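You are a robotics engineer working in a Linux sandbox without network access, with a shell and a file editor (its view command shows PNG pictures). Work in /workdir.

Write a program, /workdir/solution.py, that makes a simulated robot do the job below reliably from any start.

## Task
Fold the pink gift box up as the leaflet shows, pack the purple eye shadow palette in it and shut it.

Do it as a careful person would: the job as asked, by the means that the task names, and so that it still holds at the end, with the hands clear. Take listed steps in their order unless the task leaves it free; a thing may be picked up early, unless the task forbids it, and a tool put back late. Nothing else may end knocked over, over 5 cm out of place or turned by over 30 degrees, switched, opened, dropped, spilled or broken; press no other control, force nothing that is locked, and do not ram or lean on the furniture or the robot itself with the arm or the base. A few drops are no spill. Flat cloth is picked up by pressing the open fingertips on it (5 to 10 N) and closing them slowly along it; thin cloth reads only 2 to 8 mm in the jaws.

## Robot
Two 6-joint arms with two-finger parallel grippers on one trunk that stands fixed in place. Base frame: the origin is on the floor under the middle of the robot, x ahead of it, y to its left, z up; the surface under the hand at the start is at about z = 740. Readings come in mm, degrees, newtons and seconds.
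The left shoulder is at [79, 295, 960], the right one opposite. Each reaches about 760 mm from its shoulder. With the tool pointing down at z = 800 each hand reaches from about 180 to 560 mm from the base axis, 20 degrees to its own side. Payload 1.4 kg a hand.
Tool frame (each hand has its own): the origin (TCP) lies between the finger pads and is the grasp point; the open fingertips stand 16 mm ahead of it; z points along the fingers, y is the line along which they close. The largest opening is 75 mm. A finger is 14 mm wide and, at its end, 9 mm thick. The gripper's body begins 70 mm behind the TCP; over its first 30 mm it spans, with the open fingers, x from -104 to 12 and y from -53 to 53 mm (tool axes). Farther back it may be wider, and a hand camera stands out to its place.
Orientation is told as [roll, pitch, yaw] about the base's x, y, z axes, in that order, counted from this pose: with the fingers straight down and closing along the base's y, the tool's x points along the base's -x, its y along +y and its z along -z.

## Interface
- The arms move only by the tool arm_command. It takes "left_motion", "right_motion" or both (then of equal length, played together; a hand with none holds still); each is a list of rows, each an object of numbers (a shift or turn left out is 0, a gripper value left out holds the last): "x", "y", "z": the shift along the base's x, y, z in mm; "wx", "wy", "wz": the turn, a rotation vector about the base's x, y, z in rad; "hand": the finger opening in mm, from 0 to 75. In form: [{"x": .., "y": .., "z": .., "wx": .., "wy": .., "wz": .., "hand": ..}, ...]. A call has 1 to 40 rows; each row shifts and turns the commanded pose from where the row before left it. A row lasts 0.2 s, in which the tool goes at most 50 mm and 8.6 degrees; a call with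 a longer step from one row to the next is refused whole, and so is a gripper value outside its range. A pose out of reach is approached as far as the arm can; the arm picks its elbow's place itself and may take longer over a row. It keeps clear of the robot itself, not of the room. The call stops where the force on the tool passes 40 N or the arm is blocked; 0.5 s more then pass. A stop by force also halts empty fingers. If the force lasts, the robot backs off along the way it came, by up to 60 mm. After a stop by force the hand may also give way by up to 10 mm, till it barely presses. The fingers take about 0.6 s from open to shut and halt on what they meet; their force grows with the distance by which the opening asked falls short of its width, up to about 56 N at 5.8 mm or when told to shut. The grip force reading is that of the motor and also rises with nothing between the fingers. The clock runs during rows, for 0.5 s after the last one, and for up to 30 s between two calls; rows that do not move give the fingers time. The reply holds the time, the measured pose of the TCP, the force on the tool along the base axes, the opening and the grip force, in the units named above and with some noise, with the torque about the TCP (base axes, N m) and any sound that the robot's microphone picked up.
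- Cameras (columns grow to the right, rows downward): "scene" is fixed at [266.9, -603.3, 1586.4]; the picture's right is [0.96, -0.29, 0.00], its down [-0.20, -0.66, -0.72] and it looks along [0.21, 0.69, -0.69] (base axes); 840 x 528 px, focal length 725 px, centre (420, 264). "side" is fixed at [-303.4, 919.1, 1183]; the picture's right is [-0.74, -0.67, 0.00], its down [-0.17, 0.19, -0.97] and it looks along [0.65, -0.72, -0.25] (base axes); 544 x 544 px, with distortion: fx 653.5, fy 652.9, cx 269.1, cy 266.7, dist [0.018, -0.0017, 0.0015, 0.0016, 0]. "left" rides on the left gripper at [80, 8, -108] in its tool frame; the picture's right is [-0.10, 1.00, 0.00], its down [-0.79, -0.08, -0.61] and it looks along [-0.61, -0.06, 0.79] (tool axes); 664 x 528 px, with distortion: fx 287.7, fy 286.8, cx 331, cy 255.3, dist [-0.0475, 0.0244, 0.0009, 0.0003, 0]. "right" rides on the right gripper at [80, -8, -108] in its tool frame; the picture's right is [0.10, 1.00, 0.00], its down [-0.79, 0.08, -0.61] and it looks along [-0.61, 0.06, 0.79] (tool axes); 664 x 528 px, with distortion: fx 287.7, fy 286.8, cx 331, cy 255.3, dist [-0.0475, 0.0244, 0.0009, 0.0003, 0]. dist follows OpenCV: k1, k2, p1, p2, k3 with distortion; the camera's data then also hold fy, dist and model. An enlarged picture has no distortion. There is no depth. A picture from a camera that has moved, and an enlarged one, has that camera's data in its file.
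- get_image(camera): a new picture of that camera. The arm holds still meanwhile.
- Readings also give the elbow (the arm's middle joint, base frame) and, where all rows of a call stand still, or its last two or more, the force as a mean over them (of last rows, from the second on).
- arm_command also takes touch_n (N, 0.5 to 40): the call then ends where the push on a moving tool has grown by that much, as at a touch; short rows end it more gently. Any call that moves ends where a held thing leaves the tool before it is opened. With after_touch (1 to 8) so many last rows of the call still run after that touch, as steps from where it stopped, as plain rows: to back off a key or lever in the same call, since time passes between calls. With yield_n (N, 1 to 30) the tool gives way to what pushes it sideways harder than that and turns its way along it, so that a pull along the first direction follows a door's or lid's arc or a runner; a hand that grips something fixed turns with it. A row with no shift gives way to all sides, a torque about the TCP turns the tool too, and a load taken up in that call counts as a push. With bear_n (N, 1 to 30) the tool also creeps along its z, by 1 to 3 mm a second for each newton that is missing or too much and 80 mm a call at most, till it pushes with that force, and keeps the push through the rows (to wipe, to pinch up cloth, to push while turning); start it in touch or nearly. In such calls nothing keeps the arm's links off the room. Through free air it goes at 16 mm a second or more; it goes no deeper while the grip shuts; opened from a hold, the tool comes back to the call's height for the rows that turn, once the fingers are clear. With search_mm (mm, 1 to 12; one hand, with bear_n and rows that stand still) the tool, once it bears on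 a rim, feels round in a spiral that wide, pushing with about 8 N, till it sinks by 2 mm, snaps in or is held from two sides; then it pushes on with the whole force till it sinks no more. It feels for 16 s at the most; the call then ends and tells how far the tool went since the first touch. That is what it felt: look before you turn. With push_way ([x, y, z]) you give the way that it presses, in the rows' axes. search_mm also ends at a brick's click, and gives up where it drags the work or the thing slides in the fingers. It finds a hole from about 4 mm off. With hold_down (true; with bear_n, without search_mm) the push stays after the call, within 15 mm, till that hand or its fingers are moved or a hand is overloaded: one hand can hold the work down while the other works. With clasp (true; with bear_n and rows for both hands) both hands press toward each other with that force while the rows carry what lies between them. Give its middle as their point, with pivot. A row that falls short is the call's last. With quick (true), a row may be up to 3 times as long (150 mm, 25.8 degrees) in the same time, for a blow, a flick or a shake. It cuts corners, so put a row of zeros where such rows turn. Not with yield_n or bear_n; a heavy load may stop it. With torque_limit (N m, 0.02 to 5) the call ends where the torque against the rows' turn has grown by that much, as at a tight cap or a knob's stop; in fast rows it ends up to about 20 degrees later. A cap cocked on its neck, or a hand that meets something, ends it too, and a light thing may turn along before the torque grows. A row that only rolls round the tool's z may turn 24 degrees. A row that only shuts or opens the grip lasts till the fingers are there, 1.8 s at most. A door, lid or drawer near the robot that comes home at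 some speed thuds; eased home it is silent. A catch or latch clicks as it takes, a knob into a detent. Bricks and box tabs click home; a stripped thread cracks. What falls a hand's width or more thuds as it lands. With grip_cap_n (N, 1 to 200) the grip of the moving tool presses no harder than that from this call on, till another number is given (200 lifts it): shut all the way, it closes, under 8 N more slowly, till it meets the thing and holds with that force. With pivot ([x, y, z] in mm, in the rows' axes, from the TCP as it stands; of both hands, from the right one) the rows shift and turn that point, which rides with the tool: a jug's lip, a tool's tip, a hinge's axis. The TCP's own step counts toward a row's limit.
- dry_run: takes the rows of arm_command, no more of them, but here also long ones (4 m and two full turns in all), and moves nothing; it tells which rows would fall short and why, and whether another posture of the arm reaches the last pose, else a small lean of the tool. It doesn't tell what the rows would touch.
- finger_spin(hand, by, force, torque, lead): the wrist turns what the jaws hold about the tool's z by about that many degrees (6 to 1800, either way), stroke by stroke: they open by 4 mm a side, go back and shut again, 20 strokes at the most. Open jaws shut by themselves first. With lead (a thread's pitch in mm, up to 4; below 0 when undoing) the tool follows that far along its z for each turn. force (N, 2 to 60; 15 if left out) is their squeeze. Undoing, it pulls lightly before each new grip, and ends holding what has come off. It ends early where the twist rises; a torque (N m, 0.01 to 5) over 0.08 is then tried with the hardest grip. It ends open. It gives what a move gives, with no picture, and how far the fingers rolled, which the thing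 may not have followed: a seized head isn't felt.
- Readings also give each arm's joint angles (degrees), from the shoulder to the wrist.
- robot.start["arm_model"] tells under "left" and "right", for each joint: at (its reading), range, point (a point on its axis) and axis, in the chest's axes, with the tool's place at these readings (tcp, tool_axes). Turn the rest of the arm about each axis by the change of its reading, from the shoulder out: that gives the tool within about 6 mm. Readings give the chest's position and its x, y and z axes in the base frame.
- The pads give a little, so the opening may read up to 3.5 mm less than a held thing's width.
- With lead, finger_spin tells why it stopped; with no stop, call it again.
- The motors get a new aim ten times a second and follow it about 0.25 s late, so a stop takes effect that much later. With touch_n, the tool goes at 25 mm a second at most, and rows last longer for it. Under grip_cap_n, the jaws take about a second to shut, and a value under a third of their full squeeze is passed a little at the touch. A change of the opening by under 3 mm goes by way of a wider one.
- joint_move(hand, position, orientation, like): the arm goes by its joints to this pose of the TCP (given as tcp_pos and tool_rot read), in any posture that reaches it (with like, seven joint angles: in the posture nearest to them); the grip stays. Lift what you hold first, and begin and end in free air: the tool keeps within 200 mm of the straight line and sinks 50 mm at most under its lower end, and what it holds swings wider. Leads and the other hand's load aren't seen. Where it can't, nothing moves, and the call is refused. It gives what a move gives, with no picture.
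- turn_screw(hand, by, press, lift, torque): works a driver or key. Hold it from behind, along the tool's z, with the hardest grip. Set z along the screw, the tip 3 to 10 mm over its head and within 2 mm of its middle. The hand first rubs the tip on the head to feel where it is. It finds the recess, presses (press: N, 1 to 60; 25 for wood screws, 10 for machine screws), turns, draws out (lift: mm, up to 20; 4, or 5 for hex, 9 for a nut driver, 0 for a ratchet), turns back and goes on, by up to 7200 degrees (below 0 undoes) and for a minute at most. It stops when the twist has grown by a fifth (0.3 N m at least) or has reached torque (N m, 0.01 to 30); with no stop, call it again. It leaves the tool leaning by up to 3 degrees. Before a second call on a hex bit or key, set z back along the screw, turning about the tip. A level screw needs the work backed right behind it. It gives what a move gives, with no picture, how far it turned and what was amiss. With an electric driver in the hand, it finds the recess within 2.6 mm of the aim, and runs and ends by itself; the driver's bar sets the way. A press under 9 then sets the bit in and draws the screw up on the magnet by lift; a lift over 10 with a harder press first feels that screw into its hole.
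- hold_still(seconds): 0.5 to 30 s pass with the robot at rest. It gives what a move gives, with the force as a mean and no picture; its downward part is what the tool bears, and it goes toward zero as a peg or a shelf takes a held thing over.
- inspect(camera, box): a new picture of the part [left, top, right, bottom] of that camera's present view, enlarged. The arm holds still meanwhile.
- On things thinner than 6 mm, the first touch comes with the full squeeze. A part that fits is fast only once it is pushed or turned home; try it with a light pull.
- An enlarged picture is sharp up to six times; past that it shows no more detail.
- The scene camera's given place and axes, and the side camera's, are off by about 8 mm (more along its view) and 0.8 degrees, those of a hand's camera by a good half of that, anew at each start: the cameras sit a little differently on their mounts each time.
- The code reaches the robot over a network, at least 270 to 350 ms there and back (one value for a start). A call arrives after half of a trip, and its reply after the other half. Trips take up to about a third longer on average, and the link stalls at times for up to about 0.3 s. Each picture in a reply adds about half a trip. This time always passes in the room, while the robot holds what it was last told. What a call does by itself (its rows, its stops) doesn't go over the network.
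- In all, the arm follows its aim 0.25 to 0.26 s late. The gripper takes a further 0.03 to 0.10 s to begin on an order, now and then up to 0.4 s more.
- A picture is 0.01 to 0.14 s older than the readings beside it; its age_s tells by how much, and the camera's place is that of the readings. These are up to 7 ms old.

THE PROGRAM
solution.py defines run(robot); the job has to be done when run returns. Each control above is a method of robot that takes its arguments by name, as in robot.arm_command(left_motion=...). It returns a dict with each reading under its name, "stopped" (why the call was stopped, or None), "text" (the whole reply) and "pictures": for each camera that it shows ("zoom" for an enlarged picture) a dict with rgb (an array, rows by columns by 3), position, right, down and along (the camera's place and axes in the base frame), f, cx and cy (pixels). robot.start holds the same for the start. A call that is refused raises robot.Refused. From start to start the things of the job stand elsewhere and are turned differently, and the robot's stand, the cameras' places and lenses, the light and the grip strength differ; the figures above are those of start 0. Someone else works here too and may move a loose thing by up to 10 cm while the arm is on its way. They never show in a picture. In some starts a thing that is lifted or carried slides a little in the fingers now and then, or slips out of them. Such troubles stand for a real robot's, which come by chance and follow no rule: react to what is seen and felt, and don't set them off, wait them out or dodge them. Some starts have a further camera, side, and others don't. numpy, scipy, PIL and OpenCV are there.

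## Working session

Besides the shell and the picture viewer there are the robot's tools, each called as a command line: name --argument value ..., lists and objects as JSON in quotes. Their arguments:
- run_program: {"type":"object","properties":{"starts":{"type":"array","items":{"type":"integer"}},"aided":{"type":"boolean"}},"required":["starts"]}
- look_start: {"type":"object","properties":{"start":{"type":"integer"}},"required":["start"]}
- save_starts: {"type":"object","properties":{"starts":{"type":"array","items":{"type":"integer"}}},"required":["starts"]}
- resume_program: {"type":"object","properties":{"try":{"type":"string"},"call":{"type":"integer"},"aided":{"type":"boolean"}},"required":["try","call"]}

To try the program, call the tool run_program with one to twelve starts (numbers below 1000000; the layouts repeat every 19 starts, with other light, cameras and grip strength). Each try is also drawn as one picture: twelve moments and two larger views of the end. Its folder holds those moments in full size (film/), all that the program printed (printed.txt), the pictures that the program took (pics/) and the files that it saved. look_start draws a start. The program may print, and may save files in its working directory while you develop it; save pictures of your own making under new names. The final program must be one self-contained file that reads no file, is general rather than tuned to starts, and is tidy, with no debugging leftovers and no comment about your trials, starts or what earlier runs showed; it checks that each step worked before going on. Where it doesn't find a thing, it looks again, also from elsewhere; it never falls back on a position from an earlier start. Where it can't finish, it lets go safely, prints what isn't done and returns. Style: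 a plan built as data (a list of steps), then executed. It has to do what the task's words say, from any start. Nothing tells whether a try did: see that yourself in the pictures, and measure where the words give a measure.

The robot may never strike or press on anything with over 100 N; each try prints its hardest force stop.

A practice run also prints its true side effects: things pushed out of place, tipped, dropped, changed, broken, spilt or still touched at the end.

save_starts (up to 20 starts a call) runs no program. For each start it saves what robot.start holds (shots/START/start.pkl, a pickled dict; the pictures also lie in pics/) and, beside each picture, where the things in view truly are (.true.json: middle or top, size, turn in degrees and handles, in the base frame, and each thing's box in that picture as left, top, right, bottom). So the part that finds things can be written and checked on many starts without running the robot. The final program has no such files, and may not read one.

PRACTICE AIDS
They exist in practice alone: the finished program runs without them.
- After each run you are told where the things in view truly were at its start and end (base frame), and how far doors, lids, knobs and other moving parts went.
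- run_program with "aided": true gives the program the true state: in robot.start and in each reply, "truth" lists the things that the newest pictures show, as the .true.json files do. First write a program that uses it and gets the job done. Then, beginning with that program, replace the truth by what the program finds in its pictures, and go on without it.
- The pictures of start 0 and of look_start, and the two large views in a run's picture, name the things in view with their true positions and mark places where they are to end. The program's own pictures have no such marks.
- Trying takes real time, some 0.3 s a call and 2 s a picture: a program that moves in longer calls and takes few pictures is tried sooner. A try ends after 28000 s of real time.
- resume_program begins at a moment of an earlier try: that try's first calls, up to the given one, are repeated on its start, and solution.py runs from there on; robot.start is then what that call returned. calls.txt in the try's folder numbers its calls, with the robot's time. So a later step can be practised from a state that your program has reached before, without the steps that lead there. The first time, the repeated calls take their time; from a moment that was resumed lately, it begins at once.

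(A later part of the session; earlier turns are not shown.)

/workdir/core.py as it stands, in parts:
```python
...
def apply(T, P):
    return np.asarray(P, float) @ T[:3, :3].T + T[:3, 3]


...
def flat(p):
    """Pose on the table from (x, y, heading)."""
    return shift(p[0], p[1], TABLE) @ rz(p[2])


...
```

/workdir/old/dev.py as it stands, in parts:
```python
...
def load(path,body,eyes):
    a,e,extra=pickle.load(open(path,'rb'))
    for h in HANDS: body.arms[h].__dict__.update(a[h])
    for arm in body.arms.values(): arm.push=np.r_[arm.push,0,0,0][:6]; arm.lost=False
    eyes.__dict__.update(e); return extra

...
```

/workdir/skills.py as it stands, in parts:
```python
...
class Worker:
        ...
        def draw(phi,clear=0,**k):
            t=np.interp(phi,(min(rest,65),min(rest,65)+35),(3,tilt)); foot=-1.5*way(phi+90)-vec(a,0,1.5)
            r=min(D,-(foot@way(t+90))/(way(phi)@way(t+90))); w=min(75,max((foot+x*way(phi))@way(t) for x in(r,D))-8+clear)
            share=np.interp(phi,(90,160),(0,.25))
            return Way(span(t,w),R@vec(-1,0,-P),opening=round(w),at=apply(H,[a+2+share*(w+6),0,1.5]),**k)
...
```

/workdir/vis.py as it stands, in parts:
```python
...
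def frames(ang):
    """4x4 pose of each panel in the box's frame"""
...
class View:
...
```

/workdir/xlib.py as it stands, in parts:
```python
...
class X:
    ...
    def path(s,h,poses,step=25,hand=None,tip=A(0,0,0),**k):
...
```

```bash
cd /workdir && cat vis.py && cat xlib.py && cat lab.py && cat /tmp/l1.py; cat resume.txt; cat solution.py
```

```text
import numpy as np, cv2
from scipy.optimize import least_squares
from xlib import *
ZB,ZT=0.7,2.3
def rv(w):
    return cv2.Rodrigues(np.asarray(w,float))[0]
def sym(*pts): return list(pts)+[(-x,y) for x,y in pts[::-1]]
def _panels():
    P={'base':(None,(0,0),(1,0),sym((76.5,-56.6),(76.5,56.6))),
       'front':('base',(0,-56.6),(-1,0),sym((77.8,-99.7),(77.8,-60.5),(76.5,-56.6))),
       'top':('front',(0,-99.7),(-1,0),sym((74,-106.3),(74,-99.7))),
       'inner':('top',(0,-106.3),(-1,0),sym((70.7,-146.9),(74,-106.3))),
       'back':('base',(0,56.6),(1,0),sym((76.5,56.6),(76.5,99.4))),
       'lid':('back',(0,99.4),(1,0),sym((72.3,99.4),(72.3,202.5))),
       'flap':('lid',(0,202.5),(1,0),sym((67,202.5),(55.2,236.7)))}
    for s,n in((1,'R'),(-1,'L')):
        m=lambda pts:[(s*x,y) for x,y in pts][::s]
        P['side'+n]=('base',(s*76.5,0),(0,-s),m([(76.5,-53.2),(119.5,-53.2),(119.5,53.2),(76.5,53.2)]))
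        P['fear'+n]=('side'+n,(0,-53.2),(-1,0),m([(79.7,-108.8),(107.7,-108.8),(118,-89),(118,-53.2),(79.7,-53.2)]))
        P['bear'+n]=('side'+n,(0,53.2),(1,0),m([(79.7,53.2),(118,53.2),(118,83),(107.3,103.2),(79.7,103.2)]))
        P['wing'+n]=('lid',(s*72,0),(0,-s),m([(72,105.5),(78,106.5),(86.3,112.3),(97,125),(107,143.7),(107,181.8),(72,195)]))
        P['tab'+n]=('inner',(0,0),(1,0),m([(26,-149.9),(58,-149.9),(59.5,-146.9),(24.5,-146.9)]))
    return P
PANELS=_panels(); NAMES=list(PANELS)
SLOTS=[[(s*24,-52),(s*60.3,-52),(s*60.3,-47.8),(s*24,-47.8)][::s] for s in(1,-1)]
def frames(ang):
    """4x4 pose of each panel in the box's frame"""
    F={}
    for n,(par,pt,ax,_) in PANELS.items():
        T=np.eye(4); a=ang.get(n,0.)
        if a:
            R=rv(np.radians(a)*A(ax[0],ax[1],0)); o=A(pt[0],pt[1],1.5); T[:3,:3]=R; T[:3,3]=o-R@o
        F[n]=T if par is None else F[par]@T
    return np.array([F[n] for n in NAMES])
def _planes(poly):
    p=np.array(poly,float); d=np.roll(p,-1,0)-p; n=np.c_[d[:,1],-d[:,0]]/np.linalg.norm(d,axis=1)[:,None]
    return np.vstack([np.c_[n,0*n[:,0]],[0,0,1],[0,0,-1]]),np.r_[(n*p).sum(1),ZT,-ZB]
PLANES=[_planes(PANELS[n][3]) for n in NAMES]
def cast(F,o,d):
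    """first panel hit by rays o+t*d (box frame): distance, panel, face"""
    best=np.full(len(d),np.inf); who=np.full(len(d),-1); face=who.copy()
    for i,(N,c) in enumerate(PLANES):
        R,t=F[i,:3,:3],F[i,:3,3]; ol=(o-t)@R; den=d@(R@N.T); num=c-N@ol
        den=np.where(np.abs(den)<1e-9,1e-9,den); tt=num/den
        ent=np.where(den<0,tt,-np.inf); tin=ent.max(1); tout=np.where(den>0,tt,np.inf).min(1)
        hit=(tin<tout)&(tin>0)&(tin<best)
        if i==0:
            q=ol+(d@R)*np.where(hit,tin,0)[:,None]; q2=ol+(d@R)*np.where(hit,tout,0)[:,None]
            ins=lambda q:(np.abs(np.abs(q[:,0])-42.15)<18.15)&(np.abs(q[:,1]+49.9)<2.1)
            hit&=~(ins(q)&ins(q2))
        best[hit]=tin[hit]; who[hit]=i; face[hit]=ent.argmax(1)[hit]
    return best,who,face
def _samples(step=5):
    out=[]
    for i,n in enumerate(NAMES):
        for poly in [PANELS[n][3]]+(SLOTS if i==0 else []):
            p=np.array(poly,float)
            for a,b in zip(p,np.roll(p,-1,0)):
                L=np.linalg.norm(b-a); k=max(1,int(round(L/step)))
                for u in (np.arange(k)+.5)/k:
                    for z in(ZB,ZT): out.append((i,*(a+u*(b-a)),z,*((b-a)/L),0))
    out=np.array(out); return out[:,0].astype(int),out[:,1:4],out[:,4:]
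SP,SX,SD=_samples()
class View:
    def __init__(s,pic):
        s.f=A(pic['f'],pic.get('fy',pic['f'])); s.c=A(pic['cx'],pic['cy']); im=pic['rgb']
        if 'dist' in pic:
            K=np.array([[s.f[0],0,s.c[0]],[0,s.f[1],s.c[1]],[0,0,1]]); im=cv2.undistort(im,K,np.array(pic['dist'],float))
        s.rgb=im; s.R=np.array([pic['right'],pic['down'],pic['along']],float).T; s.p=A(*pic['position'])
        u,_,vt=np.linalg.svd(s.R); s.R=u@vt
        b=cv2.GaussianBlur(im.astype(np.float32),(0,0),0.7); L=np.log(b+6); s.L=L
        s.g=L[...,0]+L[...,2]-2*L[...,1]; s.rb=L[...,0]-L[...,2]; s.v=b.max(2)
        S=np.clip((s.g-0.14)/0.2,-1,1); dark=np.clip((s.v-45)/25,0,1)
        s.S=np.where(S>0,S*np.clip((s.rb-0.02)/0.08,0,1)*np.maximum(dark,np.clip((s.g-0.25)/0.1,0,1)),S*np.clip((s.v-60)/25,0,1)).astype(np.float32)
    def proj(s,Pc): return s.c+s.f*Pc[...,:2]/Pc[...,2:]
    def rays(s,uv):
        d=np.c_[(uv-s.c)/s.f,np.ones(len(uv))]; return d/np.linalg.norm(d,axis=1)[:,None]
def samp(M,uv): return cv2.remap(M,uv[...,0].astype(np.float32),uv[...,1].astype(np.float32),cv2.INTER_LINEAR,borderValue=0)
def to_cam(F,R,p,idx,X): return (np.einsum('nij,nj->ni',F[idx,:3,:3],X)+F[idx,:3,3]-p)@R
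def outline(v,F,R,p):
    """sample points on the outline of the box as seen by a camera at (R,p) in the box frame"""
    Pc=to_cam(F,R,p,SP,SX); k=np.where(Pc[:,2]>15)[0]; uv=v.proj(Pc[k]); h,w=v.S.shape
    ok=(uv[:,0]>4)&(uv[:,1]>4)&(uv[:,0]<w-5)&(uv[:,1]<h-5); k,uv=k[ok],uv[ok]
    t=v.proj(to_cam(F,R,p,SP[k],SX[k]+SD[k]*0.1))-uv; t/=np.linalg.norm(t,axis=1)[:,None]+1e-9; n=np.c_[t[:,1],-t[:,0]]
    hit=lambda e:cast(F,p,v.rays(uv+e*n)@R.T)[1]>=0
    a,b=hit(0.15),hit(-0.15); n[a]*=-1; ok=(a!=b)&~hit(3)&hit(-3)
    return k[ok],uv[ok],n[ok]
def match(v,uv,n,reach):
    e=np.arange(-reach-3,reach+3.1,0.5); prof=samp(v.S,uv[:,None]+e[None,:,None]*n[:,None])
    cs=np.c_[np.zeros(len(uv)),np.cumsum(prof,1)]; j=np.arange(6,len(e)-6)
    ins=(cs[:,j]-cs[:,j-6])/6; out=(cs[:,j+7]-cs[:,j+1])/6
    sc=np.where((ins>0.35)&(out<-0.35),ins-out-0.3*np.abs(e[j])/reach,-9); b=sc.argmax(1); ok=sc.max(1)>0
    r=np.arange(len(uv)); w=prof[r[:,None],j[b][:,None]+np.arange(-5,6)]; hi=w[:,:3].max(1,keepdims=True); lo=w[:,-3:].min(1,keepdims=True)
    off=e[j[b]]-2.75+0.5*np.clip((w-lo)/(hi-lo+1e-6),0,1).sum(1)
    return ok,off
def fit(views,model,x0,sig,reaches=(30,15,8,4,3),mean=None):
    """model(x) -> (panel frames, [(R,p) of each view in the box frame])"""
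    x=np.array(x0,float); mean=x.copy() if mean is None else mean; sig=np.array(sig,float)
    for reach in reaches:
        F,cams=model(x); C=[]; tot=0
        for v,(R,p) in zip(views,cams):
            k,uv,n=outline(v,F,R,p); tot+=len(k)
            if len(k): ok,off=match(v,uv,n,reach); C.append((k[ok],n[ok],((uv*n).sum(1)+off)[ok]))
            else: C.append((k,n,np.zeros(0)))
        def res(x):
            F,cams=model(x)
            return np.concatenate([(v.proj(to_cam(F,R,p,SP[k],SX[k]))*n).sum(1)-t for v,(R,p),(k,n,t) in zip(views,cams,C)])
        for it in range(4):
            r=res(x); J=np.array([(res(x+np.eye(len(x))[i]*sig[i]*1e-3)-r)*1e3 for i in range(len(x))]).T
            c=max(0.8,reach/(2+2*it)); w=1/(1+(r/c)**2)/max(1.5,c)**2
            H=J.T@(J*w[:,None])+np.eye(len(x)); x=x-sig*np.linalg.solve(H,J.T@(w*r)+(x-mean)/sig)
    r=res(x)
    return x,dict(n=len(r),tot=tot,rms=float(np.sqrt(np.mean(np.minimum(r*r,4)))) if len(r) else 9,sd=sig*np.sqrt(np.diag(np.linalg.inv(H))),cov=np.linalg.inv(H)*np.outer(sig,sig),C=C,r=r)
def draw(v,F,R,p,scale=1):
    im=cv2.resize(np.ascontiguousarray(v.rgb[...,::-1]),None,fx=scale,fy=scale,interpolation=cv2.INTER_CUBIC)
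    Pc=to_cam(F,R,p,SP,SX); k=Pc[:,2]>15; Pc=Pc[k]; d=np.linalg.norm(Pc,axis=1); t,_,_=cast(F,p,(Pc/d[:,None])@R.T)
    for u in v.proj(Pc[t>d-1.0]):
        if np.abs(u).max()<3000: cv2.circle(im,tuple(np.round((u+.5)*scale-.5).astype(int)),1,(0,255,0),-1)
    return im
import numpy as np, cv2, time, pickle
from scipy.spatial.transform import Rotation as Ro
R0=np.diag([-1.,1,-1])
def rot(rpy): return Ro.from_euler('xyz',rpy,degrees=True).as_matrix()@R0
def Rz(a): return Ro.from_euler('z',a,degrees=True).as_matrix()
def Rx(a): return Ro.from_euler('x',a,degrees=True).as_matrix()
def Ry(a): return Ro.from_euler('y',a,degrees=True).as_matrix()
def A(*a): return np.array(a,float)
def proj(pic,p):
    d=np.array(p)-pic['position']; z=d@pic['along']
    return pic['cx']+pic['f']*(d@pic['right'])/z, pic['cy']+pic['f']*(d@pic['down'])/z
LOG=[]
class X:
    def __init__(s,robot):
        s.r=robot; s.last=robot.start; s.p={}; s.R={}; s.truth={}; s.cams=dict(robot.start.get('pictures',{}))
        s.upd(robot.start)
        for h in('left','right'): s.sync(h)
    def sync(s,h): s.p[h]=A(*s.last[h+'_tcp_pos']); s.R[h]=rot(s.last[h+'_tool_rot'])
    def upd(s,r):
        if 'left_tcp_pos' in r: s.last=r
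        for t in r.get('truth',[]): s.truth[t['name'].replace('pink gift box ','').replace('pink gift box','box')]=t
    def mp(s,h): return A(*s.last[h+'_tcp_pos'])
    def mR(s,h): return rot(s.last[h+'_tool_rot'])
    def F(s,h): return A(*s.last.get(h+'_mean force',s.last[h+'_ft_force']))
    def path(s,h,poses,step=25,hand=None,tip=A(0,0,0),**k):
        rows=[]; p,R=s.p[h],s.R[h]
        for q,Q in poses:
            Q=R if Q is None else Q
            q=q-Q@tip; w=Ro.from_matrix(Q@R.T).as_rotvec()
            n=int(max(1,np.ceil(np.linalg.norm(q-p)/step),np.ceil(np.linalg.norm(w)/0.13)))
            p0,Ra=p+R@tip,R
            for i in range(1,n+1):
                Ri=Ro.from_rotvec(w*i/n).as_matrix()@Ra; pi=p0+(q+Q@tip-p0)*i/n-Ri@tip
                if margin(h,pi,Ri)<1 and i==n: print('!! reach',h,pi.round())
                d=dict(zip(['x','y','z','wx','wy','wz'],map(float,np.r_[pi-p,w/n])))
                if hand is not None: d['hand']=float(hand)
                rows.append(d); p,R=pi,Ri
        for i in range(0,len(rows),40):
            r=s.r.arm_command(**{h+'_motion':rows[i:i+40]},**k); s.upd(r)
            LOG.append((h,{a:b for a,b in r.items() if a not in('pictures','truth')},p,R))
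            if r['stopped'] or 'short' in r['text']: print('STOP',[l for l in r['text'].split('\n') if not l.startswith(('left_','right_','chest'))]); s.sync(h); return r
        s.p[h],s.R[h]=p,R
        return r
    def go(s,h,p,R=None,**k): return s.path(h,[(p,R)],**k)
    def by(s,h,d,**k): return s.go(h,s.p[h]+d,**k)
    def ang(s,*ns): return [s.truth[n]['now'] if n in s.truth else None for n in ns]
    def box(s):
        b=s.truth['box']; return A(*b['centre'][:2],740),Rz(b['yaw'])
    def zoom(s,cam,p,h=60):
        u,v=proj(s.cams[cam],p); r=s.r.inspect(camera=cam,box=[int(u-h*1.59),int(v-h),int(u+h*1.59),int(v+h)]); s.upd(r); return r
    def pic(s,cam): r=s.r.get_image(camera=cam); s.upd(r); return r

SG={'left':-1,'right':1}
LO=A(-148,-88,2,-88,-88,-118); HI=A(148,118,175,88,88,118)
def qread(h,j): s=SG[h]; return A(s*j[0],j[1],j[3],j[4],s*(j[5]-90),s*j[6])
def fk(h,q,full=False):
    Z=Rz(q[0]); e=lambda a: Z@A(np.sin(np.radians(a)),0,np.cos(np.radians(a)))
    p1=A(60,-300*SG[h],960); p2=p1+20*e(90); p3=p2+264*e(q[1]); p4=p3+252.2*e(q[1]+q[2]-13.76); pt=q[1]+q[2]+q[3]; p5=p4+74*e(pt)
    R5=Z@Ry(pt); R=R5@Rx(q[4])@Rz(q[5]); p=p5+R@A(44,0,166.3)
    if full: return p,R,[p1,p2,p3,p4,p5,p5],[A(0,0,1),Z[:,1],Z[:,1],Z[:,1],R5[:,0],R[:,2]]
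    return p,R
def ik(h,p,R):
    w=p-R@A(44,0,166.3)-A(60,-300*SG[h],960); az=np.degrees(np.arctan2(w[1],w[0]))
    pt,b,c=Ro.from_matrix(Rz(-az)@R).as_euler('YXZ',degrees=True); pt%=360
    r=np.hypot(w[0],w[1])-20-74*np.sin(np.radians(pt)); z=w[2]-74*np.cos(np.radians(pt)); d=np.hypot(r,z)
    ce=(d*d-264**2-252.2**2)/(2*264*252.2)
    if abs(ce)>1: return None
    el=np.arccos(ce); q2=np.degrees(np.arctan2(r,z)-np.arctan2(252.2*np.sin(el),264+252.2*np.cos(el))); q3=np.degrees(el)+13.76
    return A(az,q2,q3,pt-q2-q3,b,c)
def margin(h,p,R):
    q=ik(h,p,R)
    return -99 if q is None else min((q-LO).min(),(HI-q).min(),q[2]-25)
def jac(h,q):
    p,R,P,ax=fk(h,q,True); return np.array([np.r_[np.cross(a,p-o),a] for o,a in zip(P,ax)]).T
"""my own small physics stand-in for the robot (development only)"""
import numpy as np, mujoco, cv2
from scipy.spatial.transform import Rotation as Rot
from core import *
import vis
LONG={'sideL':'left side','sideR':'right side','fearL':'left front ear','fearR':'right front ear','bearL':'left back ear','bearR':'right back ear','front':'front wall','top':'wall top','inner':'inner wall','back':'back wall','lid':'lid','flap':'lid flap','wingL':'left lid wing','wingR':'right lid wing'}
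CREASE={'side':106,'fear':38,'bear':38,'front':153,'top':178,'inner':148,'back':153,'lid':145,'flap':134,'wing':90}
S=lambda *a:' '.join('%.6f'%(x/1000) for x in np.ravel(a))
def build(mu,mut,mup):
    assets=[]
    def mesh(n,pts): assets.append('<mesh name="%s" vertex="%s"/>'%(n,S(pts))); return n
    def panel(n,org):
        par,pt,ax,poly=vis.PANELS[n]; p=np.array(poly,float)
        if n=='base': p=p*[.985,.98]
        if n[:4]=='side': p=p*[1,.99]
        o=vec(pt[0],pt[1],0)*(np.abs(np.array([ax[1],ax[0],0])))
        a=cv2.contourArea(p.astype(np.float32))
        pts=[(x-o[0],y-o[1],z) for x,y in p for z in(-1.5,1.5)]
        if n[1:4]=='ear': pts=[(x,y,z*.15 if abs(x)<80 else z) for x,y,z in pts]+[(x*1.12,y,z) for x,y,z in pts if abs(x)<80]
        g='<geom name="%s" type="mesh" mesh="%s" mass="%f" class="card"/>'%(n,mesh(n,pts),a*0.55e-6)
        kids=''.join(panel(k,o) for k in vis.PANELS if vis.PANELS[k][0]==n and k[:3]!='tab')
        j='<freejoint name="box"/>' if par is None else '<joint name="%s" axis="%d %d 0" range="-60 180" stiffness="1" frictionloss="%f" damping="%f" armature="2e-5"/>'%(n,*ax,1e-4*min(153,CREASE[n.rstrip('LR')]),3e-5*CREASE[n.rstrip('LR')])
        return '<body name="%s" pos="%s">%s%s%s</body>'%(n,S(o-org),j,g,kids)
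    def arm(h):
        s=-1 if h=='left' else 1; fl=np.radians([.2,.6,.55,.6,.3,.25])*[80,80,80,10,10,10]*.6
        J=lambda i,ax,ref=0:'<joint name="%s%d" axis="%s" ref="%f" frictionloss="%f" damping="%f" armature="%f" solimpfriction=".999 .9999 .001" solreffriction=".004 1"/>'%(h,i,ax,ref,fl[i],[5,5,5,1.,1.,.6][i],[.03,.03,.03,.002,.002,.002][i])
        I=lambda m,z:'<inertial pos="0 0 %f" mass="%f" diaginertia=".002 .002 .001"/>'%(z,m)
        def finger(k,n):
            gs=''.join(f'<geom name="{h}{n}{i}" type="box" size="{S((x1-x0)/2,t/2,(z1-z0)/2)}" pos="{S((x0+x1)/2,k*t/2,-(z0+z1)/2)}" class="hand"/>' for i,(z0,z1,x0,x1,t) in enumerate(((0,9.3,-7,7,8),(9.3,28,-31,7,8.5),(28,47,-50,8,13),(47,66,-72,10,15),(66,86,-104,12,15.5))))
            return f'<body name="{h}{n}" gravcomp="1"><joint name="{h}{n}" type="slide" axis="0 {k} 0" range="-.003 .0378" damping="150" armature=".2"/><inertial pos="0 0 -.04" mass=".07" diaginertia="1e-4 1e-4 1e-4"/>{gs}</body>'
        hand=f'''<body name="{h}hand" pos="{S(44,0,182.3)}" gravcomp="1">{I(.4,-.11)}<geom name="{h}body" type="box" size="{S(58,50,15)}" pos="{S(-46,0,-101)}" class="hand"/><geom name="{h}motor" type="cylinder" size="{S(34,45)}" pos="{S(-44,0,-160)}" class="hand"/><geom name="{h}cam" type="box" size="{S(22,22,20)}" pos="{S(88,-8*s,-138)}" class="hand"/>{finger(1,'A')}{finger(-1,'B')}</body>'''
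        b=lambda pos,j,i,inner,g='':'<body pos="%s" gravcomp="1">%s%s%s%s</body>'%(S(*pos),j,i,g,inner)
        cap=lambda L,r,n:f'<geom name="{h}{n}" type="capsule" fromto="0 0 0 0 0 {L/1000}" size="{r/1000}" class="hand"/>'
        return b((60,-300*s,960),J(0,'0 0 1'),I(.3,0),b((20,0,0),J(1,'0 1 0'),I(1.2,.13),b((0,0,264),J(2,'0 1 0',13.76),I(1,.12),b((0,0,252.2),J(3,'0 1 0',-13.76),I(.45,.04),b((0,0,74),J(4,'1 0 0'),I(.4,0),b((0,0,0),J(5,'0 0 1'),I(.1,.02),hand)),cap(74,35,'wrist')),cap(252,32,'fore'))))
    box=panel('base',vec(0,0,0)); arms=arm('left').replace('class="hand"','class="handL"')+arm('right').replace('class="hand"','class="handR"')
    act=''.join(f'<position joint="{h}{i}" kp="{k}"/>' for h in HANDS for i,k in enumerate([80,80,80,10,10,10]))+''.join(f'<position joint="{h}A" kp="{2*2*9700}" forcerange="-112 112"/>' for h in HANDS)
    eq=''.join(f'<joint joint1="{h}A" joint2="{h}B" solref=".003 1" solimp=".99 .999 .001"/>' for h in HANDS)
    eq+=''.join(f'<joint name="latch{n}" joint1="{n}" polycoef="1.5708 0 0 0 0" active="false" solref=".01 1" solimp=".99 .999 .001"/>' for n in('front','top','inner'))
    return f'''<mujoco><option timestep=".001" cone="elliptic" impratio="10" integrator="implicitfast"/><default><geom solref=".003 1" solimp=".98 .999 .0005"/>
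<default class="card"><geom friction="{mup}" contype="1" conaffinity="7"/></default><default class="handL"><geom friction="{mu}" contype="2" conaffinity="5" mass="0"/></default><default class="handR"><geom friction="{mu}" contype="4" conaffinity="3" mass="0"/></default></default>
<asset>{''.join(assets)}</asset><worldbody><geom name="table" type="plane" size="2 2 .1" pos="0 0 .74" priority="1" friction="{mut}" conaffinity="7"/>{box}<body name="pal" pos="0.4 -0.6 .749"><freejoint name="pal"/><geom name="pal" type="box" size=".048 .027 .009" mass=".08" class="card"/></body>{arms}</worldbody><equality>{eq}</equality><actuator>{act}</actuator></mujoco>'''
class Lab:
    class Refused(Exception): pass
    def __init__(s,box,ang={},k=0.003,My=.002,mu=.7,mut=.45,mup=.65,q0=None):
        s.m=m=mujoco.MjModel.from_xml_string(build(mu,mut,mup)); s.d=d=mujoco.MjData(m); s.names=list(LONG)
        s.ix=np.array([m.joint(n).qposadr[0] for n in s.names]); s.rest=np.array([float(ang.get(n,0)) for n in s.names]); s.peak=np.where(s.rest>18,s.rest/.59,np.where(s.rest>1,s.rest+13,0)); s.jid=[m.joint(n).id for n in s.names]; s.My=np.array([My*CREASE[n.rstrip('LR')] for n in s.names])
        for n in s.names: m.jnt_stiffness[m.joint(n).id]=k*CREASE[n.rstrip('LR')]; d.joint(n).qpos=np.radians(ang.get(n,0))
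        s.place('box',box,741.5)
        s.arm={}; s.cmd={}; s.asked={h:75. for h in HANDS}; s.set=dict(s.asked); s.cap={h:200 for h in HANDS}; s.log=[]; s.latched=False; s.frames=[]; s.worst={}
        for i,h in enumerate(HANDS):
            a=Arm.__new__(Arm); a.root=shift(60,300 if h=='left' else -300,960); s.arm[h]=a
            s.cmd[h]=shift(280,330 if h=='left' else -330,930)@DOWN@inv(TIP); q=np.radians(a.solve(s.cmd[h]@TIP))
            for j in range(6): d.joint(h+str(j)).qpos=q[j]
            d.ctrl[6*i:6*i+6]=q; d.joint(h+'A').qpos=d.joint(h+'B').qpos=d.ctrl[12+i]=.0375
        s.run(.2); d.time=0; s.start=s.reply()
    def place(s,n,p,z): s.d.joint(n).qpos=np.r_[p[0]/1000,p[1]/1000,z/1000,np.cos(np.radians(p[2])/2),0,0,np.sin(np.radians(p[2])/2)]
    def width(s,h): return 1000*float(s.d.joint(h+'A').qpos[0]+s.d.joint(h+'B').qpos[0])
    def q(s,h): return np.degrees([s.d.joint(h+str(j)).qpos[0] for j in range(6)])
    def angles(s): return dict(zip(s.names,np.degrees(s.d.qpos[s.ix])))
    def run(s,t,aims=None):
        d=s.d; n=int(round(t/.01)); c0=d.ctrl[:12].copy()
        for k in range(n):
            if aims is not None: d.ctrl[:12]=c0+(aims-c0)*(k+1)/n
            for i,h in enumerate(HANDS):
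                w=s.width(h); tgt=s.asked[h] if s.asked[h]>0 else -4.; v=1.25 if s.cap[h]>60 or tgt>s.set[h] else .22
                s.set[h]=max(s.set[h]+np.clip(tgt-s.set[h],-v,v),w-min(s.cap[h]*.65,56)/9.7); d.ctrl[12+i]=s.set[h]/2000
            a=np.degrees(d.qpos[s.ix]); s.peak=P=np.maximum(s.peak,a); over=np.maximum(P-14,0)
            fast=np.maximum(14,.42*P+8*np.minimum(1,over/25)); slow=np.maximum(13,.41*P)
            s.rest=np.maximum(s.rest,a-fast); s.rest+=np.clip(np.where(a-s.rest>9,P-slow-s.rest,0),0,None)*.01/3*(over>0); s.rest=np.minimum(s.rest,a+fast)
            s.m.qpos_spring[s.ix]=np.radians(s.rest); s.m.jnt_stiffness[s.jid]=s.My*(.76+.24*np.exp(-over/12))/np.radians(fast)
            if not s.latched and a[6]>80 and abs(a[7]+a[8]-180)<6 and abs(a[7]-90)<12:
                s.latched=True; d.eq_active[2:5]=1; s.log.append('click')
            mujoco.mj_step(s.m,d,10)
    def contacts(s,least=.5):
        out={}; f=np.zeros(6)
        for i,c in enumerate(s.d.contact):
            mujoco.mj_contactForce(s.m,s.d,i,f); k=tuple(sorted((s.m.geom(c.geom1).name,s.m.geom(c.geom2).name))); out[k]=out.get(k,0)+f[0]
        return {'-'.join(k).replace('left','l').replace('right','r'):round(v,1) for k,v in out.items() if v>least and not('table' in k and ('base' in k or 'pal' in k))}
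    def pose(s,n):
        b=s.d.body(n); T=shift(*(b.xpos*1000)); T[:3,:3]=b.xmat.reshape(3,3); return T
    def reply(s):
        r=dict(stopped=None,text='\n'.join(s.log),clock=round(s.d.time,1),pictures={},heard='click' if 'click' in s.log else None); s.log=[]
        for i,h in enumerate(HANDS):
            q=s.q(h); g=-1 if h=='left' else 1; T=s.arm[h].chain(q)[6]@inv(TIP)
            r[h+'_joint angles']=[g*q[0],q[1],0,q[2],q[3],g*q[4]+90,g*q[5]]; r[h+'_tcp_pos']=list(T[:3,3])
            r[h+'_tool_rot']=list(Rot.from_matrix((T@inv(DOWN))[:3,:3]).as_euler('xyz',degrees=True)); r[h+'_grip_width']=max(0,s.width(h)); r[h+'_grasp_force']=max(0,-s.d.actuator_force[12+i]/2)
        yaw=lambda T:np.degrees(np.arctan2(T[1,0],T[0,0])); B=s.pose('base'); P=s.pose('pal')
        r['truth']=[dict(name='pink gift box',centre=B[:3,3],yaw=yaw(B),tilt=np.degrees(np.arccos(min(1,B[2,2])))),dict(name='purple eye shadow palette',centre=P[:3,3],yaw=yaw(P))]+[dict(name='pink gift box '+LONG[n],now=round(a,1)) for n,a in s.angles().items()]
        return r
    def arm_command(s,left_motion=None,right_motion=None,grip_cap_n=None,**k):
        mo={'left':left_motion,'right':right_motion}
        for h in HANDS:
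            if mo[h] and grip_cap_n: s.cap[h]=grip_cap_n
        for j in range(len(left_motion or right_motion)):
            aims=s.d.ctrl[:12].copy()
            for i,h in enumerate(HANDS):
                if not mo[h]: continue
                row=mo[h][j]; v=vec(*(row.get(c,0) for c in('x','y','z','wx','wy','wz')))
                if np.linalg.norm(v[:3])>50 or np.linalg.norm(v[3:])>np.radians(8.6): raise s.Refused('row too long %s'%row)
                T=twist(np.r_[0,0,0,np.degrees(v[3:])])@s.cmd[h]; T[:3,3]=s.cmd[h][:3,3]+v[:3]; s.cmd[h]=T
                aims[6*i:6*i+6]=np.radians(s.arm[h].solve(T@TIP)); s.asked[h]=row.get('hand',s.asked[h])
            s.run(.2,aims); s.watch()
        s.run(.4); s.watch(); return s.reply()
    def watch(s):
        for h in HANDS:
            lag=np.linalg.norm((s.arm[h].chain(s.q(h))[6]@inv(TIP))[:3,3]-s.cmd[h][:3,3])
            if lag>108 and not any('lag' in l for l in s.log): s.log.append('%s lag %.0f'%(h,lag))
        for k,v in s.contacts(.05).items():
            if any(w in k for w in('body','motor','cam','wrist','fore')) and k not in s.worst: s.worst[k]=v; s.log.append('HIT %s %s'%(k,v))
        s.frames.append((s.d.time,s.d.qpos.copy(),s.angles(),s.contacts()))
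    def hold_still(s,seconds): s.run(min(seconds,4)); return s.reply()
    def get_image(s,camera): return s.reply()
    def trace(s,names,t0=0,t1=1e9,every=1):
        for t,_,a,c in [f for f in s.frames if t0<=f[0]<=t1][::every]: print('%5.1f'%t,' '.join('%s=%.0f'%(n,a[n]) for n in names),' '.join('%s:%s'%kv for kv in c.items()))
    def picture(s,times,view,half=(110,70),scale=2,cols=4,out='/tmp/m.png',low=12,skip=()):
        """view: frame whose x is right and z up; parallel rays along its +y"""
        d=mujoco.MjData(s.m); ims=[]
        for t in times:
            f=min(s.frames,key=lambda f:abs(f[0]-t)); d.qpos[:]=f[1]; mujoco.mj_kinematics(s.m,d); polys=[]
            for g in range(s.m.ngeom):
                n=s.m.geom(g).name; ty=s.m.geom_type[g]; sz=s.m.geom_size[g]
                if ty==0 or any(k in n for k in skip): continue
                if ty==7: i=s.m.geom_dataid[g]; P=s.m.mesh_vert[s.m.mesh_vertadr[i]:][:s.m.mesh_vertnum[i]]
                elif ty==6: P=np.array([(x,y,z) for x in(-1,1) for y in(-1,1) for z in(-1,1)])*sz
                else: P=np.array([(sz[0]*np.cos(a),sz[0]*np.sin(a),z*sz[1]) for a in np.arange(8)*np.pi/4 for z in(-1,1)])
                P=apply(inv(view),(P@d.geom_xmat[g].reshape(3,3).T+d.geom_xpos[g])*1000); polys.append((n,P))
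            im=np.full((2*half[1]*scale,2*half[0]*scale,3),255,np.uint8)
            px=lambda P:np.round(np.c_[P[:,0]+half[0],2*half[1]-low-P[:,2]]*scale).astype(np.int32)
            for n,P in sorted(polys,key=lambda p:-p[1][:,1].mean()):
                col=(200,0,0) if n[:4]=='left' else (0,130,0) if n[:5]=='right' else (0,0,230) if n[-1] not in 'LR' else (200,120,230)
                cv2.polylines(im,[cv2.convexHull(px(P))],True,col,1,cv2.LINE_AA)
            cv2.putText(im,'%.1f'%f[0],(3,14),0,.45,(0,0,0),1); im[:,-1]=0; im[-1]=0; ims.append(im)
        while len(ims)%cols: ims.append(ims[0]*0+255)
        cv2.imwrite(out,np.vstack([np.hstack(ims[i:i+cols]) for i in range(0,len(ims),cols)]))
def lab(box,ang={},err=0,seed=0,**k):
    import dev
    sim=Lab(box,ang,**k); robot=dev.Spy(sim); body=Body(robot); rs=np.random.RandomState(seed)
    for a in body.arms.values():
        a.cal=np.zeros(24); a.cal[12:15]=rs.randn(3)*err; a.cal[3:6]=rs.randn(3)*err*.1; a.resync(); a.lost=False; a.opening=75
    return sim,robot,body
import sys; sys.path.insert(0,'/workdir')
import dev; from dev import *; from lab import Lab
dev.ECHO=True
class T2(Truth):
    def base(s): return flat(s.box)
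    def look(s,*moved): s.tell(); say('   LOOK t=%d'%s.robot.clock,s.robot.box().round(),' '.join('%s=%.0f'%(n,s.angle(n)) for n in moved))
    def find_blank(s,*a): s.tell(); return True
def lab(box,ang={},pal=(440,-57,33),err=0,seed=0):
    sim=Lab(box,ang); sim.place('pal',pal,749); sim.start=sim.reply(); robot=Spy(sim); body=Body(robot); rs=np.random.RandomState(seed)
    for a in body.arms.values():
        a.cal=np.zeros(24); a.cal[12:15]=rs.randn(3)*err; a.resync(); a.lost=False; a.opening=75
    job=Dev(body,T2(body)); job.eyes.tell(); return sim,job
if __name__=='__main__':
    sim,job=lab((454,136,-83)); print([job.arms[h].margin(REST[h]) for h in HANDS],[(REST[h]@job.arms[h].mount)[:3,2:] .T for h in HANDS])
    execute(job,PLAN[:2]); job.surveyed=True; print(execute(job,PLAN[3:]))
038_start7 221
import sys; sys.path.insert(0,'/workdir')
from dev import *
@session
def run(job):
  step=execute(job,PLAN); job.rest(); return step and step.what
```

```bash
cd /workdir && cat runs/043_start10/say.txt | cut -c1-230
```

```text
0 step find the blank
3 step slide the blank to the middle
   7 press [-0. 77.  2.] tilt -12 F [-0.  0. -9.] w 0.0 g 46 
   8 dragged [127. 119.   6.] tilt -14 F [ 4.  1. -9.] w 0.0 g 46 
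12 step measure the arms
50 cal 18 2.1 [404.1 170.8 156.6]
   LOOK 56 t=122 [407. 172. 157.] 
56 step put the palette aside
56 park [ 480. -200.   80.] 32.28893042441413
   58 grip [ 0. -0.  6.] tilt 30 F [-0. -0. -0.] w 53.1 g 23 
   LOOK 69 t=153 [407. 172. 157.] 
69 step fold the first side up
   73 shut [20.  1.  6.] tilt -1 F [ -2.  -0. -24.] w 56.2 g 10 sL=1.0
   74 roll [18.  3. 21.] tilt 25 F [ -2.  -0. -21.] w 53.0 g 10 sL=36.0
   LOOK 81 t=184 [408. 171. 157.] sideL=13 sideR=0
81 step fold the first side up
   85 shut [19.  2.  6.] tilt -1 F [ -2.  -0. -24.] w 55.1 g 12 sL=14.5
   NOTE 86 ['stopped in row 17 (left hand): the arm was blocked (hand on something outside); the commanded pose is now the ']
   86 roll [ 2. -1. 28.] tilt 53 F [0. 0. 0.] w 27.6 g 4 sL=75.9
   LOOK 91 t=215 [396. 175. 157.] sideL=38 sideR=1
91 step fold the first side up
   NOTE 95 ['stopped in row 7 (left hand): the force on the tool passed its limit at 40 N (the readings are from after the ']
   96 shut [-7. -0.  5.] tilt -5 F [ -1.  -0. -25.] w 14.1 g 15 sL=85.8
96 TROUBLE the fingers missed the edge
   LOOK 101 t=250 [378. 182. 158.] sideL=48 sideR=1
101 step fold the first side up
   104 over [-19.   3.  13.] tilt 22 F [ -2.   0. -18.] w 27.2 g 10 sL=137.3
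   LOOK 111 t=288 [379. 182. 158.] sideL=82 sideR=1
111 move [382. 113.  45.]
   LOOK 120 t=313 [384. 115.  44.] sideR=1
120 step fold the right side up
   124 shut [13. -3.  5.] tilt -2 F [ -2.  -0. -24.] w 63.7 g 13 sR=0.8
   125 roll [10. -4. 19.] tilt 21 F [ -2.  -0. -19.] w 59.9 g 9 sR=36.7
   LOOK 130 t=336 [385. 116.  44.] sideR=14
130 step fold the right side up
   134 shut [13. -2.  5.] tilt -2 F [ -2.  -1. -24.] w 63.6 g 10 sR=13.6
   135 roll [-2. -3. 27.] tilt 45 F [ -4.   0. -17.] w 37.7 g 5 sR=92.6
   LOOK 140 t=361 [386. 116.  44.] sideR=50
140 step fold the right side up
   143 over [-24.  -1.  13.] tilt 20 F [ -2.  -1. -18.] w 27.3 g 8 sR=138.4
   LOOK 150 t=394 [387. 116.  44.] sideR=82
150 move [342.  48.  15.]
   LOOK 158 t=415 [345.  47.  15.] fearL=-0
158 step turn the left front ear in
   161 pinch [-80. -96.  19.] tilt 3 F [-0. -0.  1.] w 1.9 g 60 fL=0.4 sL=86.7
   162 bent [-52. -23.  19.] tilt 2 F [ 0. -0.  0.] w 1.9 g 59 fL=133.0 sL=89.0
   holder left low z 4.2 F [  0.  -1. -15.]
   LOOK 169 t=462 [336.  46.  17.] fearL=78
169 step turn the right front ear in
   173 pinch [ 78. -95.  18.] tilt -4 F [ 0. -0. -1.] w 2.0 g 60 fR=1.1 sR=85.9
   174 bent [ 47. -25.  19.] tilt -3 F [-0. -0.  2.] w 2.0 g 60 fR=132.2 sR=87.6
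   holder left low z 4.0 F [  0.  -1. -15.]
   LOOK 181 t=505 [335.  46.  16.] fearR=78
181 move [370. 108. -13.]
   LOOK 189 t=526 [370. 106. -14.] bearL=-0
189 step turn the left back ear in
   192 pinch [-80.  96.  20.] tilt 3 F [ 0. -1. -2.] w 1.8 g 60 bearL=2.7 sL=87.7
   193 bent [-65.  14.  21.] tilt 2 F [0. 0. 2.] w 1.8 g 60 bearL=155.8 sL=88.1
   holder right low z 5.0 F [ -0.   1. -13.]
   LOOK 200 t=572 [363. 108. -14.] bearL=93
200 step turn the right back ear in
   203 pinch [ 76. 106.  19.] tilt -3 F [-0. -0.  1.] w 1.7 g 60 bearR=1.5 sR=86.3
   204 bent [55.  8. 22.] tilt -3 F [ 0. -1. -1.] w 1.3 g 61 bearR=151.7 sR=86.1
   holder right low z 4.8 F [  0.   0. -13.]
   LOOK 211 t=616 [363. 107. -14.] bearR=90
211 step lift the inner wall
   215 shut [17.  3.  5.] tilt -2 F [ -2.   0. -23.] w 59.1 g 13 inner=-0.4 top=0.8 front=-0.1
   216 roll [13.  3. 22.] tilt 27 F [ -4.   1. -17.] w 51.5 g 9 inner=25.9 top=16.0 front=-0.1
   LOOK 221 t=643 [370. 111. -16.] front=-0 top=2 inner=7
221 step lift the inner wall
   225 shut [16.  3.  5.] tilt -2 F [ -2.   0. -24.] w 60.9 g 11 inner=7.3 top=1.6 front=-0.1
   226 roll [13.  3. 22.] tilt 27 F [ -4.   1. -17.] w 48.9 g 8 inner=38.1 top=13.3 front=-0.1
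   LOOK 231 t=670 [378. 113. -19.] front=-0 top=3 inner=14
231 move [370. 108. -13.]
   LOOK 240 t=692 [372. 106. -14.] front=0 top=3 inner=14
240 step raise the front wall
   holder left low z 5.4 F [  0.  -1. -22.]
   247 up [-28.   2. 106.] tilt -55 F [-2.  0. -0.] w 54.1 g 0 inner=21.7 fL=88.5 fR=88.5 top=7.6 front=86.1
   LOOK 254 t=736 [372. 106. -14.] front=48 top=4 inner=16
254 move [383.  52. -10.]
   LOOK 263 t=757 [384.  51. -11.] front=48 top=4 inner=16
263 step crease the top of the front wall
   269 pinch [23. -8. 35.] tilt -24 F [ 1. -0. -1.] w 2.2 g 60 inner=1.0 top=11.5 front=53.8
   270 bent 112 [47. -8. 11.] tilt 23 F [  2.  -0. -16.] w 2.3 g 60 inner=2.1 top=100.7 front=25.3
   LOOK 276 t=790 [383.  50. -11.] front=38 top=58 inner=5
276 step roll the inner wall over the ears
   280 curl [-11.  -2.  44.] tilt -53 F [-4. -0. -1.] w 40.4 g 1 inner=10.0 fL=100.7 fR=99.9 sL=76.7 sR=77.2 top=61.0 front=84.8
   281 curl [-16.  -0.  40.] tilt -17 F [  1.  -0. -12.] w 33.8 g 2 inner=21.9 fL=94.8 fR=107.6 sL=87.7 sR=89.2 top=77.4 front=90.8
   284 curl [-8. -1.  4.] tilt 0 F [ 0. -0. -4.] w 30.1 g 2 inner=53.5 fL=89.5 fR=89.5 sL=90.1 sR=90.7 top=97.7 front=88.4
   NOTE 289 ['heard: click, click']
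   290 clinch [-5.  1.  7.] tilt -0 F [ 0. -0. -0.] w 12.6 g 0 inner=97.2 top=81.8 front=89.4
   LOOK 296 t=842 [383.  50. -11.] front=89 top=82 inner=97
296 step press the front wall home
   301 press [-10.   2.  47.] tilt -1 F [ -0.  -0. -24.] w 0.3 g 42 inner=89.0 top=90.1 front=89.6
   LOOK 306 t=865 [383.  50. -11.] front=89 top=90 inner=89
306 step crease the left wing
   NOTE 309 ['stopped in row 7 (left hand): the force on the tool passed its limit at 40 N (the readings are from after the ']
   310 shut [0. 0. 3.] tilt -3 F [ -2.   1. -26.] w 60.3 g 14 wingL=0.6
   311 roll [ 0.  0. 14.] tilt 17 F [ -0.   0. -23.] w 56.8 g 13 wingL=36.2
   LOOK 316 t=899 [383.  49. -11.] wingL=13
316 step crease the left wing
   320 shut [ 2. -1.  4.] tilt -2 F [ -2.   2. -29.] w 61.1 g 14 wingL=14.2
   321 roll [-9. -1. 21.] tilt 35 F [ -1.   1. -20.] w 34.0 g 0 wingL=103.1
   LOOK 326 t=929 [381.  49. -11.] wingL=58
326 step crease the left wing
   NOTE 329 ['stopped in row 1 (left hand): the force on the tool passed its limit at 40 N (the readings are from after the ']
329 TROUBLE a move was stopped
   LOOK 334 t=953 [381.  48. -11.] wingL=58
334 step crease the left wing
   NOTE 337 ['stopped in row 1 (left hand): the force on the tool passed its limit at 40 N (the readings are from after the ']
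337 TROUBLE a move was stopped
   LOOK 342 t=977 [381.  48. -11.] wingL=58
342 step crease the left wing
   NOTE 345 ['stopped in row 1 (left hand): the force on the tool passed its limit at 40 N (the readings are from after the ']
345 TROUBLE a move was stopped
   LOOK 350 t=1001 [382.  47. -12.] wingL=58
350 step crease the left wing
   NOTE 353 ['stopped in row 2 (left hand): the force on the tool passed its limit at 40 N (the readings are from after the ']
353 TROUBLE a move was stopped
   LOOK 358 t=1024 [382.  46. -12.] wingL=58
358 step crease the left wing
   361 over [-31.   0.  10.] tilt 21 F [ -1.   0. -21.] w 18.4 g 0 wingL=161.5
   LOOK 368 t=1064 [382.  47. -12.] wingL=96
368 step crease the right wing
   372 shut [11.  1.  5.] tilt -1 F [ -2.  -0. -24.] w 58.9 g 15 wingR=1.5
   373 roll [10.  3. 17.] tilt 19 F [ -1.  -0. -21.] w 55.2 g 14 wingR=36.5
   LOOK 378 t=1092 [384.  46. -12.] wingR=13
378 step crease the right wing
   382 shut [12.  1.  6.] tilt -1 F [ -2.  -0. -24.] w 57.4 g 12 wingR=14.7
   NOTE 383 ['stopped in row 16 (left hand): the arm was blocked; the commanded pose is now the measured one']
   383 roll [-3.  0. 22.] tilt 40 F [0. 0. 0.] w 21.0 g 1 wingR=49.9
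   LOOK 388 t=1123 [367.  46.  -8.] wingR=40
388 move [383.  52. -10.]
   LOOK 397 t=1145 [385.  51. -11.] wingR=40
397 step crease the right wing
   401 shut [-7. -0.  5.] tilt -3 F [ -1.  -0. -24.] w 29.0 g 14 wingR=87.9
401 TROUBLE the fingers missed the edge
   LOOK 406 t=1175 [377.  53. -11.] wingR=54
406 step crease the right wing
   409 over [-29.   1.  11.] tilt 21 F [ -1.  -0. -19.] w 19.3 g 0 wingR=161.9
   LOOK 416 t=1212 [377.  53. -11.] wingR=96
416 step crease the flap
   420 shut [ 3. -2.  5.] tilt -2 F [ -2.  -0. -25.] w 63.5 g 9 flap=1.0
   421 roll [ 0. -1. 15.] tilt 16 F [ -1.  -1. -20.] w 59.5 g 13 flap=36.9
   LOOK 426 t=1236 [377.  53. -11.] flap=14
426 step crease the flap
   430 shut [ 3. -0.  5.] tilt -2 F [ -2.  -0. -26.] w 64.3 g 12 flap=13.5
   431 roll [-18.   1.  15.] tilt 31 F [ -1.  -0. -17.] w 23.4 g 0 flap=124.6
   LOOK 436 t=1261 [376.  52. -11.] flap=74
436 step raise the back wall
   438 pinch [150.   3.  12.] tilt -16 F [-0. -0. -0.] w 2.2 g 60 back=-0.0 lid=-0.0 flap=74.2 bearL=91.4 bearR=88.6
   441 up [135.   4.  67.] tilt 3 F [-1. -0.  4.] w 2.2 g 60 back=15.2 lid=10.9 flap=66.4 bearL=91.4 bearR=88.6
   444 free [146.   2.  78.] tilt -4 F [ 0. -0.  2.] w 40.0 g 0 back=2.1? lid=0.1 flap=70.2 bearL=91.3 bearR=88.6
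   LOOK 448 t=1296 [374.  53. -12.] back=2 lid=0 flap=70
448 step raise the back wall
   450 pinch [150.   3.  11.] tilt -20 F [-0. -0. -0.] w 2.1 g 60 back=1.8 lid=-0.2 flap=68.6 bearL=91.3 bearR=88.6
   453 up [135.   4.  67.] tilt -2 F [-0. -0.  3.] w 2.1 g 60 back=17.4 lid=10.6 flap=60.3 bearL=91.3 bearR=88.5
   456 free [150.   2.  78.] tilt -8 F [ 0. -0.  2.] w 40.0 g 0 back=4.4? lid=0.0 flap=64.9 bearL=91.3 bearR=88.5
   LOOK 460 t=1331 [372.  53. -13.] back=4 lid=0 flap=65
```

```bash
cd /workdir && cat > /tmp/v0.py <<'E'
import sys; sys.path.insert(0,'/workdir')
from dev import *
L=pickle.load(open('runs/043_start10/looks.pkl','rb'))
print([l['call'] for l in L], L[0]['views'][0][0].shape, L[0]['views'][0][1:3])
def mk(t):
    rgb,f,c,R,p=t
    v=View(dict(rgb=rgb,f=f[0],fy=f[1],cx=c[0],cy=c[1],right=R[:,0],down=R[:,1],along=R[:,2],position=p)); return v
ims=[]
for l in L:
    if l['call'] in(69,140,189,254,306,436):
        B=inv(flat(l['box'])); F=frames(l['angles'])
        for t in l['views']:
            v=mk(t); ims.append(cv2.resize(draw(v,F,B[:3,:3]@v.R,apply(B,v.p)),(500,398),interpolation=cv2.INTER_AREA))
cv2.imwrite('/tmp/m.png',np.vstack([np.hstack(ims[i:i+4]) for i in range(0,12,4)]))
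E
python3 /tmp/v0.py; python3 - <<'E'
import pickle
L=pickle.load(open('/workdir/runs/043_start10/log.pkl','rb'))
for c in (308,309,310,319,320,328,329,336,337,352,353,360,361,94,95):
    r=L[c][1]; print(c,r['left_ft_force'],r.get('left_moment'),r['left_grip_width'],r['left_grasp_force'],(r['stopped'] or '')[:160])
E
```

```text
[56, 69, 81, 91, 101, 111, 120, 130, 140, 150, 158, 169, 181, 189, 200, 211, 221, 231, 240, 254, 263, 276, 296, 306, 316, 326, 334, 342, 350, 358, 368, 378, 388, 397, 406, 416, 426, 436, 448, 460] (524, 664, 3) (array([461.4, 461.4]), array([332.2, 404.4]))
308 [0.0, 0.4, 19.4] [0.15, 0.08, -0.07] 75.1 0.1 
309 [1.0, 0.5, -0.6] [-0.02, -0.01, -0.02] 62.1 0.1 stopped in row 7 (left hand): the force on the tool passed its limit at 40 N (the readings are from after the stop); the commanded pose is now the measured one
310 [-1.8, 1.2, 28.4] [0.05, -0.03, -0.04] 60.3 13.8 
319 [-0.7, 0.4, 14.1] [0.08, -0.38, 0.11] 61.7 8.9 
320 [-4.6, 1.6, 27.4] [-0.02, -0.76, 0.05] 61.1 14.2 
328 [-1.2, 0.6, 22.0] [-0.2, -0.95, 0.0] 74.6 0.1 
329 [-0.1, -0.6, 0.5] [-0.02, -0.03, -0.01] 67.7 0.1 stopped in row 1 (left hand): the force on the tool passed its limit at 40 N (the readings are from after the stop); the commanded pose is now the measured one
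336 [-2.7, 1.4, 23.6] [-0.17, -0.93, -0.01] 74.3 0.0 
337 [-0.7, -0.5, 1.4] [-0.04, 0.01, 0.04] 63.5 0.1 stopped in row 1 (left hand): the force on the tool passed its limit at 40 N (the readings are from after the stop); the commanded pose is now the measured one
352 [-1.3, -0.3, 23.2] [-0.15, -0.94, 0.04] 74.4 0.1 
353 [-0.1, 0.2, 1.0] [0.01, -0.01, -0.01] 67.9 0.0 stopped in row 2 (left hand): the force on the tool passed its limit at 40 N (the readings are from after the stop); the commanded pose is now the measured one
360 [0.2, 1.8, 22.3] [-0.3, -0.99, 0.06] 74.6 0.2 
361 [1.7, 1.1, 21.3] [-0.07, -0.09, 0.06] 18.4 0.0 
94 [2.1, -0.2, 10.4] [0.09, 0.27, -0.04] 59.5 5.2 
95 [2.8, -1.2, -0.9] [-0.02, 0.02, 0.0] 41.1 0.4 stopped in row 7 (left hand): the force on the tool passed its limit at 40 N (the readings are from after the stop); the commanded pose is now the measured one
```

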